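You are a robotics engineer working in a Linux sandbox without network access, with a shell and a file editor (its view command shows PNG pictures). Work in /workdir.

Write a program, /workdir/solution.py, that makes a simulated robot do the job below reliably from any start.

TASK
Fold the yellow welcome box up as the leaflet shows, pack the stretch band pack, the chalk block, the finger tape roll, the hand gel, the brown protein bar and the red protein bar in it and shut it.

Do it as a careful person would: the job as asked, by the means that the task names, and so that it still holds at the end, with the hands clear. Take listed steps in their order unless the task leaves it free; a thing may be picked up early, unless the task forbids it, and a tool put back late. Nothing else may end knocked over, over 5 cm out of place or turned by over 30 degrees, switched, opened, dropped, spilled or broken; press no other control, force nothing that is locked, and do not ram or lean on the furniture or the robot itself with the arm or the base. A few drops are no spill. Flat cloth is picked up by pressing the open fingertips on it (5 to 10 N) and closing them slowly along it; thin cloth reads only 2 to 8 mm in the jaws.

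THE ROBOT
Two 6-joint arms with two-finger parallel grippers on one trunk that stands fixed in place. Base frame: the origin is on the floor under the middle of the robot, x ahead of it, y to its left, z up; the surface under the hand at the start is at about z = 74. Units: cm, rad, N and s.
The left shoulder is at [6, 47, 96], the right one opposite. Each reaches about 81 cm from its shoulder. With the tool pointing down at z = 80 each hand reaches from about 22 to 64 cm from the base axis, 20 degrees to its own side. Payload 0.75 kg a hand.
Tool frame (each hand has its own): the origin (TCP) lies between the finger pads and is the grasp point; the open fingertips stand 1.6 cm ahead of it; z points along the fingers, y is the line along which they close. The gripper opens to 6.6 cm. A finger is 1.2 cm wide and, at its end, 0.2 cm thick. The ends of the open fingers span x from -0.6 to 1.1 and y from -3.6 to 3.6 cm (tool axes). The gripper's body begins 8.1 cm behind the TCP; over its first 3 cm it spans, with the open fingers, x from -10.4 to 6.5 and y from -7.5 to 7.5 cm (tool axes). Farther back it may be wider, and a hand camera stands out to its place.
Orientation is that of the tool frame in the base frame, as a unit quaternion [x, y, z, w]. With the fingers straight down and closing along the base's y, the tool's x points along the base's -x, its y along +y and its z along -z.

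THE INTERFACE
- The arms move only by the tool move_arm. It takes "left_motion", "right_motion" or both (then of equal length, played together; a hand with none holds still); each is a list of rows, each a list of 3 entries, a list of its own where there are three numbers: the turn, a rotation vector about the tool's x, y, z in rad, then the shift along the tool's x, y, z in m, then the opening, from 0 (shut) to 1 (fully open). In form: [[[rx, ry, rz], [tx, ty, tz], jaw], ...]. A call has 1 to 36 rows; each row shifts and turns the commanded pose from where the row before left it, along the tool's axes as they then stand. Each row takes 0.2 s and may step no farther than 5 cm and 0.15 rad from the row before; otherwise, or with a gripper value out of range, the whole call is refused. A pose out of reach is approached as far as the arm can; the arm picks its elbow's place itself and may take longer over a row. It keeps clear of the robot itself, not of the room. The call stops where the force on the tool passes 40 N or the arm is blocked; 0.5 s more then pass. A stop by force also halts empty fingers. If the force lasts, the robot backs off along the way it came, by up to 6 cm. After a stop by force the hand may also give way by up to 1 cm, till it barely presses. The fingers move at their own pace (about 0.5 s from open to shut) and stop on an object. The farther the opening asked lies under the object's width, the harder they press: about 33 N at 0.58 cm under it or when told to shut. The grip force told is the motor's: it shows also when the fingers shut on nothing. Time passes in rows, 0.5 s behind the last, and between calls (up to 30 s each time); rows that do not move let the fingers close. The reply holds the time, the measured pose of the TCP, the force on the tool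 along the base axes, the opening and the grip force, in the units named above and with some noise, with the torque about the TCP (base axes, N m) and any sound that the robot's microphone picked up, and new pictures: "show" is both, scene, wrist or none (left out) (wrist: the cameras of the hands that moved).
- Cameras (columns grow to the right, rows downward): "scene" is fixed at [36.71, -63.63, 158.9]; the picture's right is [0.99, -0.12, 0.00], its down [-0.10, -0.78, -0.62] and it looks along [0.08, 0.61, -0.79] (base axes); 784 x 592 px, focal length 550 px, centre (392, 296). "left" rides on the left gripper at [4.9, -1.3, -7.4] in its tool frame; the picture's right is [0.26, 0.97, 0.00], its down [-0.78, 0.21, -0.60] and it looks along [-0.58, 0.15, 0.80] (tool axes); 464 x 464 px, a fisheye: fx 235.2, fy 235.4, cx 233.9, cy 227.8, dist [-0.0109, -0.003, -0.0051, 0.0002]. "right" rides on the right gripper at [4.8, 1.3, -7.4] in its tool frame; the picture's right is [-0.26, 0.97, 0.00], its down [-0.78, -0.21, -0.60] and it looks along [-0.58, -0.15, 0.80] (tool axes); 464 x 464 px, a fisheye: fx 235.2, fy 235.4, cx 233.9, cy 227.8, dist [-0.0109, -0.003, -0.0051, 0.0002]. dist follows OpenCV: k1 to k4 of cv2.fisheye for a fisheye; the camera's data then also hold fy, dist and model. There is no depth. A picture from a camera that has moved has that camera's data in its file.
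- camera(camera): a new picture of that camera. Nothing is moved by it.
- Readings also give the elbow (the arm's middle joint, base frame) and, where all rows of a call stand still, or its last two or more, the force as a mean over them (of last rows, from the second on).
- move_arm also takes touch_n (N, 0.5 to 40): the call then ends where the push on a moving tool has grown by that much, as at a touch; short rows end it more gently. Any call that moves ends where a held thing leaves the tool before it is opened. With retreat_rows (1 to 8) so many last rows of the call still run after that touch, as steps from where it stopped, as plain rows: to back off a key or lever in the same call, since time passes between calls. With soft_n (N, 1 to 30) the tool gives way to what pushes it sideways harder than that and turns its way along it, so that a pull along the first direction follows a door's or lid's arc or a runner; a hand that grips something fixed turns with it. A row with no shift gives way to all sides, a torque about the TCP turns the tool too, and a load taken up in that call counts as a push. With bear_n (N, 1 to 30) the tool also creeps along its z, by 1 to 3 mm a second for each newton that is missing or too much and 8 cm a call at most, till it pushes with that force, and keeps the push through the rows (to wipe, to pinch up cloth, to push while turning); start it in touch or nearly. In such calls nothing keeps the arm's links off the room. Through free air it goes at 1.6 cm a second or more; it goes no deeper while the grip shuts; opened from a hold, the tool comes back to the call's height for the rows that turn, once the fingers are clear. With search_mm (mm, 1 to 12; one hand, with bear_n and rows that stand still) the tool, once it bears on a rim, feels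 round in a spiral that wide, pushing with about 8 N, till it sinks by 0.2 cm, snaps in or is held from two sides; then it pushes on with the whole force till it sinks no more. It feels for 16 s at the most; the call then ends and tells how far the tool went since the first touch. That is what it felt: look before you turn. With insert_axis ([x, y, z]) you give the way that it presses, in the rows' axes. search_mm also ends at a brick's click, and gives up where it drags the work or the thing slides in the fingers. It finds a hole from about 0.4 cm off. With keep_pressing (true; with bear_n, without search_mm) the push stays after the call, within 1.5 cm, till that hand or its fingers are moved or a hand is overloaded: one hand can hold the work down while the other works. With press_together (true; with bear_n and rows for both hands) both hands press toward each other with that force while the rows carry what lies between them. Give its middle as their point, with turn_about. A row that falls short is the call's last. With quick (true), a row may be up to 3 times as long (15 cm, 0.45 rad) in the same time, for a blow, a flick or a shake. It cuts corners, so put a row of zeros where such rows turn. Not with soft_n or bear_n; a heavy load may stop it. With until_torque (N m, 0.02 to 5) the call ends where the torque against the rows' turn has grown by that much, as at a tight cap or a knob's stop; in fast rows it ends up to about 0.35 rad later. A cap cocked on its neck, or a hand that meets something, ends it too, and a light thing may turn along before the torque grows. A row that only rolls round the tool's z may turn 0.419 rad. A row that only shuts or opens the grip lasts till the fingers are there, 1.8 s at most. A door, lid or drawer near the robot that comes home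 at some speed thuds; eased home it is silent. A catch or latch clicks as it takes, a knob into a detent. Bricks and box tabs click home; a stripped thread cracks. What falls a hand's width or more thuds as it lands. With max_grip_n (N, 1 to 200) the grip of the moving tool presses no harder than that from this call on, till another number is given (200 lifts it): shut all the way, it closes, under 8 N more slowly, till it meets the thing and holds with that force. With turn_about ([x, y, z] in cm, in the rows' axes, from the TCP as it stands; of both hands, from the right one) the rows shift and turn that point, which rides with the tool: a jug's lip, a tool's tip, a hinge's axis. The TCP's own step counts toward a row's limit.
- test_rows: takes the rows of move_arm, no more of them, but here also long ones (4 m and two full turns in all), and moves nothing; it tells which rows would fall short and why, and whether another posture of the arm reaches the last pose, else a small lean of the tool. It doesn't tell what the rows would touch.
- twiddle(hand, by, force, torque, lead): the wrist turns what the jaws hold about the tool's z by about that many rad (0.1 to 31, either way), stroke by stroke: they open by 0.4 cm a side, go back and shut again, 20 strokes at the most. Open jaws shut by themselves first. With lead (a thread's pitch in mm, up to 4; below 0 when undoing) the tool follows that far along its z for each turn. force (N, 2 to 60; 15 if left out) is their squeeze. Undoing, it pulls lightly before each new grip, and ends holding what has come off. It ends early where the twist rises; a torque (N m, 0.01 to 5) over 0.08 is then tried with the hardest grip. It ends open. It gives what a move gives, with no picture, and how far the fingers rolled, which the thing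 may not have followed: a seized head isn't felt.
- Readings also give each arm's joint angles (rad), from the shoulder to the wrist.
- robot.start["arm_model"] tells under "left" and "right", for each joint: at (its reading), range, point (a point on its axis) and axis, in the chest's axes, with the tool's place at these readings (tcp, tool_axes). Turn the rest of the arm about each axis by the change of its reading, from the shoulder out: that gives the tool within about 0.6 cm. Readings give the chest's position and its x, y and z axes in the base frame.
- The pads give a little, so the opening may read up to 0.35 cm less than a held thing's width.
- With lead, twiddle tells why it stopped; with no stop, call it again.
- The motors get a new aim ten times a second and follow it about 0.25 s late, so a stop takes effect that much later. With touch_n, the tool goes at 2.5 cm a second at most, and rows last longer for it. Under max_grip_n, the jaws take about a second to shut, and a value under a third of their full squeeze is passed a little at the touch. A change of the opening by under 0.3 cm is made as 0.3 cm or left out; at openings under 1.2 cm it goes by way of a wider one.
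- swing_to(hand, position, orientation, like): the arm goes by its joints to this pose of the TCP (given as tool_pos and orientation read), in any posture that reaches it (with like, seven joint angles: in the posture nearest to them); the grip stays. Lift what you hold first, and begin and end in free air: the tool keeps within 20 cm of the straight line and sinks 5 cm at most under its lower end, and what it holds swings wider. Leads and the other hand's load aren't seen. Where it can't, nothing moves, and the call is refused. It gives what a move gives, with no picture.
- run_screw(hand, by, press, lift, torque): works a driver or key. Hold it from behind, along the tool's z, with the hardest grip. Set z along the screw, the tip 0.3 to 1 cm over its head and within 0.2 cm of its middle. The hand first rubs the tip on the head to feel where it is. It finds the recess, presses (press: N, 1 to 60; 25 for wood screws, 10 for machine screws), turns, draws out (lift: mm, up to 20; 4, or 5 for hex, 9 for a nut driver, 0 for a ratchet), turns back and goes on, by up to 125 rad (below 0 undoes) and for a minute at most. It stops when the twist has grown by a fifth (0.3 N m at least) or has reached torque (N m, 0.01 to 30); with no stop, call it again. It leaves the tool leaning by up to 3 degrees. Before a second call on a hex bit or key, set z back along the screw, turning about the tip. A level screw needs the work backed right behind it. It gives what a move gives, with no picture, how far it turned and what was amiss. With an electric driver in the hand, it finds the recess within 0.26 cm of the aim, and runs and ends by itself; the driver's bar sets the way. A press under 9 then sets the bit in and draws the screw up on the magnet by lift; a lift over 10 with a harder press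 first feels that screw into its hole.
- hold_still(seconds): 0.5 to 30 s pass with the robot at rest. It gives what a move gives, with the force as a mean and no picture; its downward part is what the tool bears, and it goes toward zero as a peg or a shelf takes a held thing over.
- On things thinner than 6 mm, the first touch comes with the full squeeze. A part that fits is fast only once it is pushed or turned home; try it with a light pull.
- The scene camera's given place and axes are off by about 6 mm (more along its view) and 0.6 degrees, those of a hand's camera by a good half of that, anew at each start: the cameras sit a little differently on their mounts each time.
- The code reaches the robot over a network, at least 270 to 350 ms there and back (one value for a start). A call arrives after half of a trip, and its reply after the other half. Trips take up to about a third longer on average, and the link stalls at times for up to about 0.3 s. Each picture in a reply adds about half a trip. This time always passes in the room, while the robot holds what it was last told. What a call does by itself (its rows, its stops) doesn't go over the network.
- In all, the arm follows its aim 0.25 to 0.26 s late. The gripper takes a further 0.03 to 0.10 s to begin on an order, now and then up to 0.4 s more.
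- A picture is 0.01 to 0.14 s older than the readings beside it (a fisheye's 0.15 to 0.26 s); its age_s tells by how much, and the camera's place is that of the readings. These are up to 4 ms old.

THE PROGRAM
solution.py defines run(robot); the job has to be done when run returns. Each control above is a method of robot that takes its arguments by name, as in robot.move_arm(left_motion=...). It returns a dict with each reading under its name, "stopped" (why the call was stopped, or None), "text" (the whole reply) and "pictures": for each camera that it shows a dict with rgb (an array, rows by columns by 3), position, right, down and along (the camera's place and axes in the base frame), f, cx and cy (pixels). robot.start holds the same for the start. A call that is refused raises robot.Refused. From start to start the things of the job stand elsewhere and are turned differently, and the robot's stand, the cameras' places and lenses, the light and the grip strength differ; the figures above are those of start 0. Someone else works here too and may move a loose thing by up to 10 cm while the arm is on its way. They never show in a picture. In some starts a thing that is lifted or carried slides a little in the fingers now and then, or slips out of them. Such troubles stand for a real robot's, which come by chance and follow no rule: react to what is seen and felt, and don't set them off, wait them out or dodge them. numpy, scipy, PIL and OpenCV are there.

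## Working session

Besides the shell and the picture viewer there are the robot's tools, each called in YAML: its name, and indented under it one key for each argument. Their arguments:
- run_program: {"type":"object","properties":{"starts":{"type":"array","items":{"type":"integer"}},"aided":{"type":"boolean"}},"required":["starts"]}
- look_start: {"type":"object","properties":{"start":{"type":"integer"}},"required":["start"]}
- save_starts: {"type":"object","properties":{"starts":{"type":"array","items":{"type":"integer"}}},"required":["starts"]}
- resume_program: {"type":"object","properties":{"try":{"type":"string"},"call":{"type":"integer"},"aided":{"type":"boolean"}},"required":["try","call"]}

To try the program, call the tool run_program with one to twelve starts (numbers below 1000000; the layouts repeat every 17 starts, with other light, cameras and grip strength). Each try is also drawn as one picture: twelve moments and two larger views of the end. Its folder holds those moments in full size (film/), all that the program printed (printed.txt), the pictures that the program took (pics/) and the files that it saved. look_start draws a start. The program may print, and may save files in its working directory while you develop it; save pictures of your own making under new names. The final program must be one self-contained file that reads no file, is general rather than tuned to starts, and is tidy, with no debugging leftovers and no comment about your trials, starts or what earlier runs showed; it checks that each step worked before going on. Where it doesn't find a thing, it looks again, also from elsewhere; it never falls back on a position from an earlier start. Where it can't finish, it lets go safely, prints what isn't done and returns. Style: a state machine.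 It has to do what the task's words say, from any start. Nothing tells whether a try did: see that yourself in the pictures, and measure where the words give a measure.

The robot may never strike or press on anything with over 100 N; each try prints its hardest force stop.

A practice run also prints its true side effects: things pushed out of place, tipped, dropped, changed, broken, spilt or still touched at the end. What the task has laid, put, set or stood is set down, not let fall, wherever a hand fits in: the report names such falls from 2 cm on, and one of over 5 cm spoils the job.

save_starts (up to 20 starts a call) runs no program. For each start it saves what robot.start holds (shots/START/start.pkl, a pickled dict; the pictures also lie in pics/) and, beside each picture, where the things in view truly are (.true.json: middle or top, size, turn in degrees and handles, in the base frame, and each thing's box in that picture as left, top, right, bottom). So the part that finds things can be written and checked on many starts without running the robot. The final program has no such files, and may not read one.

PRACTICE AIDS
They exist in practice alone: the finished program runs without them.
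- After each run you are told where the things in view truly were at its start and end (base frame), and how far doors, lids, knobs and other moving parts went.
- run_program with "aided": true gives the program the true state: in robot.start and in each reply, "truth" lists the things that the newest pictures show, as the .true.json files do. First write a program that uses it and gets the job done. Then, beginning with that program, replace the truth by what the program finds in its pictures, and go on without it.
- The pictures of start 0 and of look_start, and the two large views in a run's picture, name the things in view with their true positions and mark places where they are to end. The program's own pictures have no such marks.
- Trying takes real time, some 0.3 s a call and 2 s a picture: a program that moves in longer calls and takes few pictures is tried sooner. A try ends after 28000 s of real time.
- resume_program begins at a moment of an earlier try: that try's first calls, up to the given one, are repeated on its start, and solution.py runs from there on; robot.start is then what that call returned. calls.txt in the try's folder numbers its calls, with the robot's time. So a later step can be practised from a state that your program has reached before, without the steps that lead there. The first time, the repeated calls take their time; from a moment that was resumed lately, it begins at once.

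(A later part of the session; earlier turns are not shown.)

View /workdir/v/leaf.png

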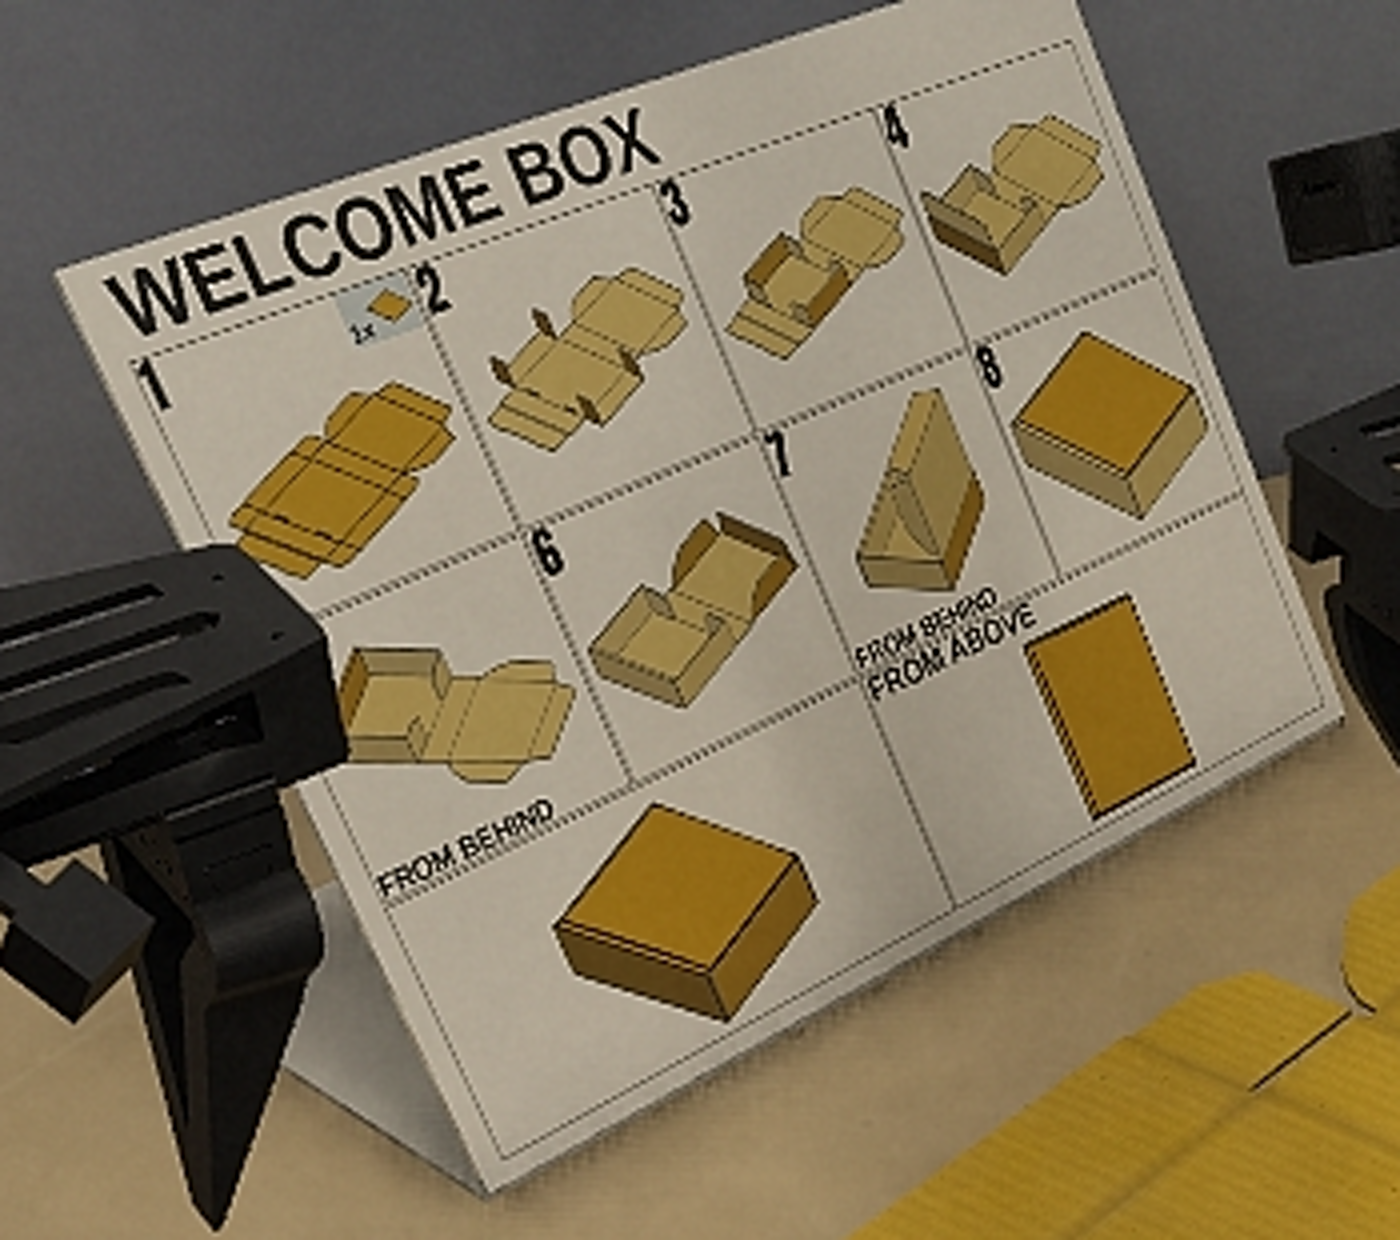

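```bash
cd /workdir && cat mk.sh fin.sh; wc dev/*.py; cat dev/dbg.py | head -150
```

```text
#!/bin/bash
# usage: mk.sh [python lines for the debug build]
cd /workdir/dev; cat motion.py box.py sight.py plan.py things.py bench.py hands.py packer.py job.py dbg.py > ../solution.py; printf '%s\n' "$@" >> ../solution.py; python3 -m py_compile ../solution.py; date
#!/bin/bash
cd /workdir/dev; cat motion.py box.py sight.py plan.py things.py bench.py hands.py packer.py job.py > ../solution.py; python3 -m py_compile ../solution.py; wc ../solution.py; date
    73    210   3513 dev/base0.py
    54    393   2875 dev/bench.py
   130    787   6061 dev/box.py
   147    552   8193 dev/dbg.py
    27     38   1030 dev/e1.py
    35     81   1934 dev/e10.py
    29     61   1977 dev/e11.py
    20     50   1328 dev/e12.py
    11     19    359 dev/e2.py
    24     61   1384 dev/e3.py
     7     17    246 dev/e4.py
    11     28    639 dev/e5.py
    17     38    749 dev/e6.py
    12     28    492 dev/e7.py
    13     30    559 dev/e8.py
    20     50   1328 dev/e9.py
   636   4051  35103 dev/hands.py
   207   1238  10915 dev/hands_old1.py
   580   3887  33291 dev/hands_old10.py
   273   1660  14782 dev/hands_old2.py
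   321   2032  17896 dev/hands_old3.py
   390   2556  22346 dev/hands_old4.py
   490   3213  27699 dev/hands_old5.py
   524   3409  29675 dev/hands_old6.py
   556   3661  31726 dev/hands_old7.py
   562   3715  31993 dev/hands_old8.py
   580   3883  33269 dev/hands_old9.py
   221    840   9030 dev/job.py
    24     54   1129 dev/kin0.py
   301   1459  11716 dev/motion.py
    72    229   4174 dev/p1.py
   249   1621  13710 dev/packer.py
   129    824   6788 dev/packer_old1.py
   186   1204  10178 dev/packer_old2.py
   189   1250  10497 dev/packer_old3.py
   200   1310  10948 dev/packer_old4.py
   210   1221   9120 dev/plan.py
    70    246   3707 dev/prim0.py
   252   1747  13316 dev/sight.py
   233   1560  11881 dev/sight_old1.py
   102    717   5656 dev/things.py
    71    538   4093 dev/things_old1.py
    72    556   4185 dev/things_old2.py
    96    660   5259 dev/things_old3.py
    26    162   1682 dev/x1.py
    19     95   1112 dev/x2.py
    20     56   1076 dev/x3.py
     3     31    339 dev/x4.py
    19     39    661 dev/x5.py
     2      6     85 dev/x6.py
     6     16    352 dev/x7.py
  8521  52189 462056 total

import pickle, copy, traceback, time
np.set_printoptions(precision=2, suppress=True, linewidth=200)
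LOG=[]; TRUTH={}; MARKS={}; BASE=[0]; DBG={}; OUT=[]; COUNT=[0]
_print=print
def log(*a,end='\n'): OUT.append(' '.join(str(np.round(x,2) if isinstance(x,float) else x) for x in a)+end)
def print(*a):
    import sys
    e=sys.exc_info()[1]
    log('!!',N(),*a); _print(N(),*a)
    if isinstance(e,(ValueError,cv2.error)): log(traceback.format_exc()); _print('EXC',traceback.format_exc()[-600:])
def short(n): return n.replace('yellow welcome box','').strip().replace('right ','near ').replace('left ','far ').replace('wall top','rim').replace(' wall','').replace('lid flap','tuck').replace('lid ','')
def N(): return '#%d'%(BASE[0]+COUNT[0])
class Counted:
    def __init__(s,r): s.r=r; s.start=r.start; s.Refused=r.Refused
    def __getattr__(s,k):
        f=getattr(s.r,k)
        def call(**kw):
            if SHOW[0] and k=='move_arm': kw['show']='scene' if SHOW[0]=='scene' and 'show' not in kw else 'both'
            COUNT[0]+=1; reply=f(**kw)
            if 'truth' in reply: TRUTH.update({short(t['name']):t for t in reply['truth']})
            return reply
        return call
SHOW=[False]; JOB=[None]
_take=Rig.take
def _t(self,reply):
    r=_take(self,reply); h=JOB[0].hands
    LOG.append(dict(reply,n=BASE[0]+COUNT[0],box=(h.box.R,h.box.p,dict(h.box.folds)),aim={a.name:a.aim for a in self.arms},cal={a.name:(a.offset,a.camera_shift,a.camera_turn,a.table_tint) for a in self.arms}))
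    if reply['stopped']: print('STOP',reply['stopped'][:130])
    for l in reply['text'].split('\n'):
        if 'heard' in l: log(N(),l[-110:])
        if 'out of reach' in l: print(l[-110:])
    return r
Rig.take=_t
_move=Rig.move
def _m(self,ways,**o):
    r=_move(self,ways,**o)
    who=[f.name for f in traceback.extract_stack() if f.name not in('_m','go','move','<module>')][-1]
    if who not in('travel','picture','lift','settle','hover','_tr'):
        log(N(),who,*['%s d %s F %s op %.2f'%(a.name[0],a.p-a.aim[1],np.round(a.force),a.opening) for a in ways],tru() if SHOW[0] else '')
    return r
Rig.move=_m
def tru():
    t={short(t['name']):t for t in JOB[0].hands.rig.reply.get('truth',[])}; b=t.get('')
    return 'T %s %s'%(b and '%.1f %.1f %.0f/%d'%(*b['centre'][:2],(b['yaw']+360)%360-180,b['tilt']),' '.join('%s=%.0f'%(''.join(w[0] for w in k.split()) if ' ' in k else k,v['now']) for k,v in sorted(t.items()) if 'now' in v and abs(v['now'])>0.7))
_fit=fit_outline
def fit_outline(*a,**k):
    r=_fit(*a,**k); DBG.setdefault('q',[]).append(round(r[1],2)); return r
_locate=Hands.locate
def _l(s,view,folds=(),shapes=({},)):
    DBG['q']=[]
    try: return _locate(s,view,folds,shapes)
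    finally: b=s.box; log(N(),'  V',b.p[:2],'%.1f'%b.yaw,'q',*DBG['q'],{k:round(b.folds[k]) for k in list(folds)+['inner']*(len(shapes)>1)},tru())
Hands.locate=_l
_lsq=least_squares
def least_squares(*a,**k):
    r=_lsq(*a,**k); DBG['cal']=r.cost; return r
_cal=Hands.calibrate
def _c(s):
    DBG['q']=[]
    try: _cal(s)
    finally: log(N(),'cal',DBG.get('cal'),*DBG['q'],s.box.p,s.box.yaw,tru())
Hands.calibrate=_c
_choose=choose
def choose(dislike,*groups):
    t0=time.process_time(); v=_choose(dislike,*groups); k=0; sp=[]
    for g in groups:
        n=len(g[0].option); sp+=[c.spare for c in g if list(c.option)==v[k:k+n]][:1]; k+=n
    who=traceback.extract_stack()[-2].name
    if who not in('view_down',): log(N(),'  choose',who,v,np.array(sp),'%.1fs'%(time.process_time()-t0))
    return v
def _show(tag,thing,r):
    t=TRUTH.get(thing.name)
    log(N(),'  '+tag,thing.name[:6],r and (np.round(r.p,1).tolist(),round(r.heading),round(float(r.misfit),1)),'T',t and (t['centre'],t['yaw'],t.get('tilt')))
_again=Packer.seen_again
def _li(s,view,thing,lying,misfit):
    r=_again(s,view,thing,lying,misfit); _show('I',thing,r); return r
Packer.seen_again=_li
_range=Packer.range_on
def _ra(s,arm,thing,rough):
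    r=_range(s,arm,thing,rough); _show('S',thing,r[0]); return r
Packer.range_on=_ra
_isp=Packer.is_packed
def _ip(s,arm,thing):
    r=_isp(s,arm,thing); t=TRUTH.get(thing.name); b=TRUTH.get('')
    if t and b: log(N(),'  P',thing.name[:6],r,'off',np.round((np.array(t['centre'])-b['centre'])@spin(UP,b['yaw']+180)-[*thing.slot[:2],0],1),'yaw',(t['yaw']-b['yaw'])%180,'tilt',t.get('tilt'))
    return r
Packer.is_packed=_ip
DROPS={}
_travel=Hands.travel
def _tr(s,arm,pose):
    who=traceback.extract_stack()[-2].name
    if who=='carry' and s.set_down and DROPS.get(s.set_down[1].name[:3]):
        v=DROPS[s.set_down[1].name[:3]].pop(0); rows=arm.rows
        def cut(way,step,turn):
            out=[]
            for p in way:
                (R0,p0)=arm.aim; n=1+int(np.linalg.norm(p.p-p0)/1.0); w=rotvec(R0.T@p.R)
                for t in np.arange(1,n+1)/n:
                    q=Pose(R0@rot(w*t),p0+(p.p-p0)*t,0.0)
                    if q.p[2]>TABLE+9.5 and ((q.p-s.box.p)@s.box.R)[1]<v:
                        out+=rows([q],step,turn); arm.jaw=6.6; return out+rows([Pose(p=q.p+unit(p.p-p0)*1.5)],step,turn)+rows([Pose()],step,turn)
                out+=rows([p],step,turn)
            return out
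        arm.rows=cut
        try: _travel(s,arm,pose)
        except Setback: pass
        finally: del arm.rows
        raise Setback('DROPPED at v=%.1f'%v)
    return _travel(s,arm,pose)
Hands.travel=_tr
def mark(job,name):
    h=job.hands; k=name; i=1
    while k in MARKS: i+=1; k='%s%d'%(name,i)
    MARKS[k]=copy.deepcopy(dict(call=BASE[0]+COUNT[0],truth=TRUTH,box=(h.box.R,h.box.p,dict(h.box.folds)),holder=h.holder and h.holder.name,clicks=h.rig.clicks,
        bench=BENCHES.index(h.bench),waiting={t.name:p for t,p in h.waiting.items()},firsts={t.name:tuple(l) for t,l in h.first_places.items()},ease=h.ease,placed=h.placed,packed=[t.name for t in h.packed],state=name,job={k:v for k,v in job.__dict__.items() if k not in('robot','hands','left','right','state','unsure')},
        arms=[({k:v for k,v in a.__dict__.items() if k not in('kin','bench')},a.kin.__dict__) for a in h.rig.arms]))
    log('== MARK',k,N(),'t=%.0f'%h.rig.reply.get('time_s',0))
def restore(robot,m):
    job=object.__new__(Job); h=job.hands=object.__new__(Packer); g=h.rig=object.__new__(Rig); job.robot=g.robot=robot; g.reply=robot.start; arms=[]
    for d,k in m['arms']:
        a=object.__new__(Arm); a.__dict__.update(d); a.kin=object.__new__(Kinematics); a.kin.__dict__.update(k); arms.append(a)
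    g.arms=tuple(arms); g.left,g.right=h.left,h.right=job.left,job.right=arms; h.box=Box(*m['box']); TRUTH.update(m['truth']); BASE[0]=m['call']
    h.holder=m['holder'] and getattr(h,m['holder']); g.clicks=m['clicks']; h.ease=m['ease']; h.placed=m.get('placed'); h.packed=[t for t in THINGS if t.name in m['packed']]; h.overviews={}; h.set_down=None; h.last_held={}
    by={t.name:t for t in THINGS}; h.first_places={by[n]:Lying(*l) for n,l in m.get('firsts',{}).items()}; h.waiting={by[n]:p for n,p in m.get('waiting',{}).items()}; h.take_bench(BENCHES[m.get('bench',0)])
    job.__dict__.update(m['job']); job.unsure=None; job.peaks.setdefault('front',100); job.state=getattr(job,{'crease_rim':'raise_front'}.get(m['state'],m['state'])); JOB[0]=job
    return job
def resume(robot,run,name): return restore(robot,pickle.load(open('/workdir/runs/%s/marks.pkl'%run,'rb'))[name])
def _wrap(name):
    f=getattr(Job,name)
    def g(self):
        if self.state.__name__==name:
            mark(self,name); SHOW[0]=name in SHOW_IN
            if name==STOP_AT: return None
        return f(self)
    g.__name__=name; setattr(Job,name,g)
for _n in [n for n,f in Job.__dict__.items() if callable(f) and n not in('__init__','run','let_go','recover','crease','go_to_station') and f.__code__.co_argcount==1]: _wrap(_n)
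RESUME=None; STOP_AT=None; SHOW_IN=(); SCRIPT=None
def run(robot):
    robot=Counted(robot)
    try:
        if RESUME: job=resume(robot,*RESUME)
        else:
            TRUTH.update({short(t['name']):t for t in robot.start.get('truth',[])}); job=JOB[0]=Job(robot)
        SCRIPT(job) if SCRIPT else job.run()
    finally:
        pickle.dump([robot.start]+LOG,open('log.pkl','wb')); pickle.dump(MARKS,open('marks.pkl','wb')); open('dbg.txt','w').write(''.join(OUT))
```

```bash
cd /workdir && cat dev/box.py dev/bench.py dev/plan.py
```

```text
CARD = 0.3
U, V = np.array([1.0, 0.0, 0.0]), np.array([0.0, 1.0, 0.0])


class Panel:
    """A convex piece of the blank, in the flat blank's axes; its hinge runs through pivot, and it lies toward out."""

    def __init__(self, parent, pivot, out, outline):
        self.parent = parent
        self.pivot = np.array([*pivot, CARD / 2])
        self.out = np.array([*out, 0.0])
        self.axis = np.cross(self.out, UP)
        outline = np.array(outline, float)
        self.outline = outline if cv2.contourArea(outline.astype(np.float32), True) > 0 else outline[::-1]
        along = np.roll(self.outline, -1, 0) - self.outline
        self.normals = along[:, ::-1] * [1, -1] / np.linalg.norm(along, axis=1)[:, None]
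        self.offsets = (self.normals * self.outline).sum(1)
        self.width = ((self.outline - pivot) @ np.array(out)).max()

    def covers(self, uv):
        return (uv @ self.normals.T <= self.offsets).all(-1)


def lay_out_blank():
    def strip(half, v0, v1, taper=0.0):
        return [(-half, v0), (half, v0), (half - taper, v1), (taper - half, v1)]

    panels = {'base': Panel(None, (0, 0), (0, 1), strip(10.65, -8.65, 8.65)),
              'front': Panel('base', (0, 8.65), (0, 1), strip(10.8, 8.65, 14.15)),
              'rim': Panel('front', (0, 14.15), (0, 1), strip(10.3, 14.15, 14.81)),
              'inner': Panel('rim', (0, 14.81), (0, 1), strip(10.3, 14.81, 20.15)),
              'back': Panel('base', (0, -8.65), (0, -1), strip(10.8, -8.65, -14.16)),
              'lid': Panel('back', (0, -14.16), (0, -1), strip(10.21, -14.16, -30.48)),
              'tuck': Panel('lid', (0, -30.48), (0, -1), strip(9.7, -30.48, -35.1, 1.0))}
    wing = [(10.21, -14.7), (12.05, -15.4), (13.1, -16.6), (14.05, -18.15), (14.88, -20.2), (14.88, -27.9), (10.21, -29.9)]
    for side, s in (('near', -1), ('far', 1)):
        flip = np.array([s, 1])
        panels[side + ' side'] = Panel('base', (s * 10.65, 0), (s, 0),
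                                       np.array([(10.65, -8.31), (16.15, -8.31), (16.15, 8.31), (10.65, 8.31)]) * flip)
        panels[side + ' wing'] = Panel('lid', (s * 10.21, -22.3), (s, 0), wing * flip)
        panels[side + ' tab'] = Panel('inner', (s * 6.0, 20.15), (0, 1),
                                      np.array([(4.2, 20.15), (7.7, 20.15), (7.5, 20.45), (4.4, 20.45)]) * flip)
        for end, t in (('front', 1), ('back', -1)):
            panels[f'{side} {end} ear'] = Panel(side + ' side', (s * 13.4, t * 8.31), (0, t), np.array(
                [(11.0, 8.31), (16.0, 8.31), (16.0, 12.1), (15.12, 14.3), (11.0, 14.3)]) * [s, t])
    return panels


PANELS = lay_out_blank()


def carried_by(name):
    return [name] + [n for key, panel in PANELS.items() if panel.parent == name for n in carried_by(key)]


def sample_edges(spacing=0.5):
    """Points along every panel's outline: {name: (points, outward normals, whether the edge is a crease)}."""
    samples = {}
    for name, panel in PANELS.items():
        points, normals = [], []
        for a, b, normal in zip(panel.outline, np.roll(panel.outline, -1, 0), panel.normals):
            n = int(np.linalg.norm(b - a) / spacing)
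            points += [a + (b - a) * (k + 0.5) / n for k in range(n)]
            normals += [normal] * n
        points, normals = np.array(points), np.array(normals)
        joined = [other for key, other in PANELS.items() if key == panel.parent or other.parent == name]
        crease = np.any([other.covers(points + normals * 0.02) for other in joined], 0)
        samples[name] = (np.c_[points, np.full(len(points), CARD / 2)], np.c_[normals, np.zeros(len(points))], crease)
    return samples


EDGES = sample_edges()
EDGE_OWNERS = np.array([name for name, (points, _, _) in EDGES.items() for _ in points])


class Box:
    """The box's pose (origin under the middle of its floor, v toward its front) and its folds in degrees."""

    def __init__(self, R, p, folds=None):
        self.R, self.p = np.array(R, float), np.array(p, float)
        self.folds = MappingProxyType({name: 0.0 for name in PANELS} if folds is None else dict(folds))

    def __call__(self, u, v=None, z=0.0):
        return self.p + self.R @ (u if v is None else np.array([u, v, z], float))

    def folded(self, folds):
        return Box(self.R, self.p, {**self.folds, **folds})

    def around(self):
        """The box a little to each side of its place."""
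        return [Box(self.R, self(u, v), self.folds) for u, v in ((0, 3), (0, -3), (3, 0), (-3, 0))]

    @property
    def yaw(self):
        return np.degrees(np.arctan2(self.R[1, 0], self.R[0, 0]))

    @cached_property
    def frames(self):
        """For each panel the turn and shift that take it from the flat blank to where it is."""
        frames = {}
        for name, panel in PANELS.items():
            R, t = frames.get(panel.parent, (self.R, self.p))
            r = spin(panel.axis, self.folds[name])
            frames[name] = (R @ r, R @ (panel.pivot - r @ panel.pivot) + t)
        return frames

    @cached_property
    def heights(self):
        return {name: (PANELS[name].outline @ R[2, :2]).max() + t[2] for name, (R, t) in self.frames.items()}

    def own(self, point):
        return (point - self.p) @ self.R

    @property
    def top(self):
        """The height that a hand has to pass over while it stays on one side of a raised lid."""
        lid = carried_by('back') if self.folds['back'] > 35 and self.folds['lid'] < 45 else ()
        return max(height for name, height in self.heights.items() if name not in lid)

    def depth(self, eye, rays):
        """How far along each ray the first panel lies."""
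        nearest = np.full(len(rays), np.inf)
        for name, (R, t) in self.frames.items():
            start, way = (eye - t) @ R, rays @ R
            far = (CARD / 2 - start[2]) / np.where(np.abs(way[:, 2]) < 1e-6, 1e-6, way[:, 2])
            hit = (far > 0) & PANELS[name].covers(start[:2] + way[:, :2] * far[:, None])
            nearest = np.where(hit, np.minimum(nearest, far), nearest)
        return nearest


Strip = namedtuple('Strip', 'arm first last heading')


class Bench:
    """How the table lies before the robot, and where on it the work is done. Its own x runs away from its near edge.

    The stations give for each fold the arm that makes it, and the card's place (x, y, yaw) at which both hands reach it.
    The left and the right hand slide the open card with a fingertip each on the drag spots, given in the card's axes.
    Where the card needs the room of the things to pack, these wait on strips, given in the table's axes."""
    NEAR_EDGE, WALL, MIDDLE = 25.5, 96.0, np.array([43.0, -2.5, TABLE])
    LEAFLET_FRONT, LEAFLET_END = 64.0, -19.0

    def __init__(self, turn, origin, drag_spots, stations, strips=(), turning_place=None):
        self.R, self.origin = spin(UP, turn), np.array([*origin, 0.0])
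        self.stations = {name: (arm, place) for place, folds in stations.items() for name, arm in folds.items()}
        self.strips = [Strip(arm, *(self.origin + self.R @ (*end, TABLE) for end in ends), heading + turn)
                       for arm, *ends, heading in strips]
        self.drag_spots, self.turning_place = drag_spots, turning_place
        self.packing_place = self.stations['back'][1]

    def own(self, points):
        return (points - self.origin) @ self.R

    def bears(self, point):
        return self.own(point)[0] > self.NEAR_EDGE + 1.5

    def elbow_room(self, body):
        """How far some balls stay from the wall behind the table, and from where the leaflet may stand, leaning back."""
        x, y, z = self.own(body[:, :3]).T
        off_leaflet = np.maximum(self.LEAFLET_FRONT + 0.5 * (z - TABLE) - x, self.LEAFLET_END - y)
        return (np.minimum(off_leaflet, self.WALL - x) - body[:, 3]).min()


SQUARE = Bench(0, (0, 0), [(-2, 12), (0, -22)], {
    (42.5, -5, -18): {'far side': 'right', 'near side': 'left'},
    (40.3, -4.8, 11): {'far back ear': 'right', 'near back ear': 'right', 'far front ear': 'left', 'near front ear': 'left',
                       'front': 'left', 'rim': 'left'},
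    (42, 7, -3): {'tuck': 'right', 'far wing': 'right'},
    (43.5, 7.6, 3.5): {'near wing': 'right'},
    (41, 3.5, 0): {'back': 'right'}})
ACROSS_CORNER = Bench(-45, (-0.7, 6.4), [(-4, 16), (8, -15.5)], {
    (41, -15, -31): {'far side': 'right', 'near side': 'left'},
    (41.3, -11.7, -31): {'far back ear': 'right', 'near back ear': 'right'},
    (36, -14, -35): {'far front ear': 'right', 'near front ear': 'left'},
    (36.2, -10.3, -18): {'front': 'left'},
    (37, -3.5, 4): {'rim': 'left'},
    (45.3, -2.8, -30): {'tuck': 'right'},
    (53.7, -17, -105): {'far wing': 'right', 'near wing': 'left'},
    (38.2, -2.8, -5): {'back': 'right'}},
    strips=[Strip('right', (68, -29.5), (94, -29.5), 0), Strip('left', (29.3, 41), (29.3, 76), 50)],
    turning_place=(53, -11, -60))
BENCHES = (SQUARE, ACROSS_CORNER)


ARM_REACH = 60.2
WRIST = 20.0
ENOUGH, TOO_TIGHT = 1.5, -0.6
FINGER_BALLS = np.array([[0.3, 0.4, 0.0, 0.7], [0.2, 0.9, -1.6, 1.2], [0, 1.4, -3.7, 1.8], [0, 1.6, -6.0, 2.2]])
BODY_BALLS = np.array([[0, y, -8.9, 2.7] for y in (-5.7, -2.9, 0, 2.9, 5.7)]
                      + [[4.9, 0, -8.3, 2.5], [-5, 0, -12.3, 2.3], [-8.2, 0, -11, 3.1],
                         [0, 0, -13, 3.8], [0, 0, -17, 3.4], [0, 0, -WRIST, 3.7]])
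TIP_BALLS = 4
BEHIND_BOX = 14.0


def balls(arm, poses):
    """Balls (x, y, z, radius) that wrap the hand and forearm in each pose; those at the fingertips come first."""
    out = []
    for R, p, jaw, _ in poses:
        finger = FINGER_BALLS + [0, jaw / 2, 0, 0]
        hand = np.vstack([np.stack([finger, finger * [1, -1, 1, 1]], 1).reshape(-1, 4), BODY_BALLS])
        hand[:, :3] = hand[:, :3] @ R.T + p
        span = hand[-1, :3] - arm.kin.shoulder
        rise = np.sqrt(max(ARM_REACH ** 2 - span @ span, 0)) / 2
        toward_elbow = unit(UP * rise - span / 2)
        out.append(np.vstack([hand] + [np.r_[hand[-1, :3] + toward_elbow * d, 3.2] for d in (6, 12, 18)]))
    return np.array(out)


def gap_between(a, b):
    a, b = a.reshape(-1, 4), b.reshape(-1, 4)
    return (np.linalg.norm(a[:, None, :3] - b[:, :3], axis=-1) - a[:, None, 3] - b[:, 3]).min()


def gap_to_hand(body, arm):
    return gap_between(body, balls(arm, [Pose(*arm.aim, arm.jaw)]))


def gap_to_box(body, box, skip=()):
    body, gap = body.reshape(-1, 4), np.inf
    for name, (R, t) in box.frames.items():
        panel = PANELS[name]
        if name not in skip and box.heights[name] > TABLE + 0.8:
            own = (body[:, :3] - t) @ R
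            beside = (own[:, :2] @ panel.normals.T - panel.offsets).max(1).clip(0)
            gap = min(gap, (np.hypot(beside, own[:, 2] - CARD / 2) - body[:, 3]).min() - CARD / 2)
    return gap


def upper_part(body):
    return body[:, TIP_BALLS:].reshape(-1, 4)


def elbow_room(arm, pose):
    return arm.bench.elbow_room(upper_part(balls(arm, [pose])))


def reach_left(arm, pose):
    return ARM_REACH - np.linalg.norm(pose.p - pose.R[:, 2] * WRIST - arm.kin.shoulder)


def margins(arm, poses, box, skip=(), leeway=0.0):
    """What is to spare, in cm, in reach and toward the table, the robot's stand, the leaflet and the box."""
    body = balls(arm, poses)
    upper = upper_part(body)
    off_stand = np.hypot((upper[:, 0] - STAND_FRONT).clip(0), (upper[:, 2] - STAND_TOP).clip(0))
    return np.array([(min(reach_left(arm, pose) for pose in poses) - 1.0) * 0.7,
                     (upper[:, 2] - upper[:, 3]).min() - TABLE,
                     (off_stand - upper[:, 3]).min(),
                     arm.bench.elbow_room(upper) + leeway,
                     gap_to_box(body, box, skip)])


def followable(arm, poses):
    q = arm.kin.solve(*poses[0][:2])[0]
    for R, p, _, load in poses:
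        q, miss = arm.kin.inverse(R, p, q)
        if miss > 0.02 or q[1] + max(arm.give(q, load)[1], 0.02) > 1.16 or q[4] < 0.22 or abs(q[5]) > 2.98:
            return False
    return True


class Candidate:
    """One way for an arm to do something; its poses are worked out and checked only when asked for."""

    def __init__(self, arm, option, poses_of, box, limits):
        self.arm, self.option, self.poses_of, self.box, self.limits = arm, option, poses_of, box, limits

    @cached_property
    def poses(self):
        return self.poses_of(*self.option)

    @cached_property
    def spare(self):
        ends = self.poses[::max(1, len(self.poses) - 1)]
        approach = [above(pose, self.box, part) for pose in ends for part in (0.25, 0.6)]
        return margins(self.arm, self.poses + approach, self.box, **self.limits).min()

    @cached_property
    def body(self):
        return balls(self.arm, self.poses + [above(pose, self.box) for pose in self.poses])

    @cached_property
    def followable(self):
        return followable(self.arm, self.poses)


def candidates(arm, options, poses_of, box, **limits):
    return [Candidate(arm, option, poses_of, box, limits) for option in options]


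def choose(dislike, *groups):
    """One candidate from each group: the least disliked ones that leave enough room, to each other as well."""
    best, best_rating = None, -np.inf
    rated = [(dislike(*(value for one in team for value in one.option)), team) for team in product(*groups)]
    for cost, team in sorted(rated, key=lambda entry: entry[0]):
        needed = max(best_rating + cost, TOO_TIGHT)
        if needed >= ENOUGH:
            break
        if all(one.spare > needed for one in team):
            spare = min([one.spare for one in team] + [gap_between(a.body, b.body) - 1.5 for a, b in combinations(team, 2)])
            if spare > needed and all(one.followable for one in team):
                best, best_rating = team, min(spare, ENOUGH) - cost
    if best is None:
        raise OutOfReach('a place is out of reach')
    return [value for one in best for value in one.option]


def above(pose, box, part=1.0, top=0.0):
    """The pose drawn up, and a little back along the fingers, till they clear the box and a height."""
    lowest = min((pose.p + pose.R @ lowest_corner(pose.R, y))[2] for y in (-3.3, 3.3))
    rise = max(0.0, max(TABLE + 6, box.top, top) + 2.5 - lowest) * part
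    slant = pose.R[:, 2] * [1, 1, 0]
    return Pose(pose.R, pose.p + (UP - slant * min(1.0, 0.3 / max(np.linalg.norm(slant), 1e-6))) * rise, pose.jaw)


def way_over(arm, first, last, box):
    """Poses that lead over the box from one pose to another, drawn in where the reach ends or the leaflet is in the way."""
    over_lid = (box.own(first.p)[1] < -BEHIND_BOX) != (box.own(last.p)[1] < -BEHIND_BOX)
    top = max(box.heights.values()) * over_lid

    def lifted(pose):
        high = above(pose, box, top=top)
        beyond = max(0.0, min(1.5, reach_left(arm, pose)) - reach_left(arm, high))
        return high._replace(p=high.p - level(high.p - arm.kin.shoulder) * beyond)
    start, goal = lifted(first), lifted(last)
    q0, q1 = arm.kin.inverse(start.R, start.p, arm.q)[0], arm.kin.solve(goal.R, goal.p)[0]
    least = min(1.0, elbow_room(arm, start), elbow_room(arm, goal)) - 0.5

    def stages(spacing):
        return [lifted(Pose(*arm.kin.forward(q0 + (q1 - q0) * t), last.jaw))
                for t in np.linspace(0, 1, 3 + int(np.abs(q1 - q0).max() / spacing))[1:-1]]

    def drawn_in(pose):
        while elbow_room(arm, pose) < least and apart(pose.p, arm.kin.shoulder) > 23:
            pose = pose._replace(p=pose.p - level(pose.p - arm.kin.shoulder) + UP * (pose.p[2] < STAND_TOP + 5))
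        return pose
    clear = all(elbow_room(arm, pose) >= least for pose in stages(0.09))
    return [start, *(stages(0.27) if clear else map(drawn_in, stages(0.09))), goal, last]


class Hinge:
    """A panel's hinge as it lies in the room: out points along the unfolded panel, up the way it folds."""

    def __init__(self, box, name):
        panel = PANELS[name]
        R, t = box.frames[panel.parent]
        self.middle, self.axis, self.out, self.up = R @ panel.pivot + t, R @ panel.axis, R @ panel.out, R @ UP
        self.width = {'front': 11.2, 'rim': 6.0}.get(name, panel.width)
        self.length = np.ptp(panel.outline @ panel.axis[:2])

    def radial(self, degrees):
        return spin(self.axis, degrees) @ self.out

    def point(self, along, radius, degrees, behind=0.0):
        """A point beside the panel's back when it is folded by so many degrees."""
        return self.middle + self.axis * along + self.radial(degrees) * radius - self.radial(degrees + 90) * behind

    def tool(self, arm, tilt, lean, flip=1):
        """Jaws across a level hinge, leant along it away from the shoulder and tilted about it; and the outer finger."""
        away = self.axis * np.sign(self.axis @ (self.middle - arm.kin.shoulder))
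        R = spin(self.axis, tilt) @ tool_axes(leaning(away, lean), x=-away * flip)
        return R, np.sign(R[:, 1] @ self.out)

    def torque(self, degrees, rest):
        """About what the crease resists with, in N cm."""
        return CREASE_TORQUE * self.length * np.clip((degrees - rest) / (18 + 0.6 * max(rest, 0)), 0, 1)


CREASE_TORQUE = 1.1


def rest_after(peak):
    return 0.63 * (peak - 10)


FINGER_TIP = np.array([[-0.1, 0.0, 1.6], [0.95, 0.0, 1.6], [0.95, 0.2, 1.6], [-0.1, 0.2, 1.6]])
FINGER_TAPER = np.array([[-0.3, 0.0, -1], [0.14, 0.0, -1], [0.14, 0.5, -1], [-0.3, 0.5, -1]])


def tip_against(R, finger, point, push, edgeward, depth):
    """Where a fingertip's middle lies when the finger, so deep inside a panel's free edge, pushes on it at a point."""
    mirror = np.array([1, finger, 1])
    corners = ((FINGER_TIP - FINGER_TIP.mean(0)) * mirror) @ R.T
    taper = (FINGER_TAPER * mirror) @ R.T
    hull = np.vstack([corners, corners + taper * (depth / (taper @ edgeward).clip(0.6))[:, None]])
    return point - push * (hull @ push).max()


def with_tip_at(R, jaw, finger, tip, force=(0, 0, 0)):
    reach = R @ ((FINGER_TIP.mean(0) + [0, jaw / 2, 0]) * [1, finger, 1])
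    return Pose(R, tip - reach, float(jaw), np.r_[force, np.cross(reach, force)])
```

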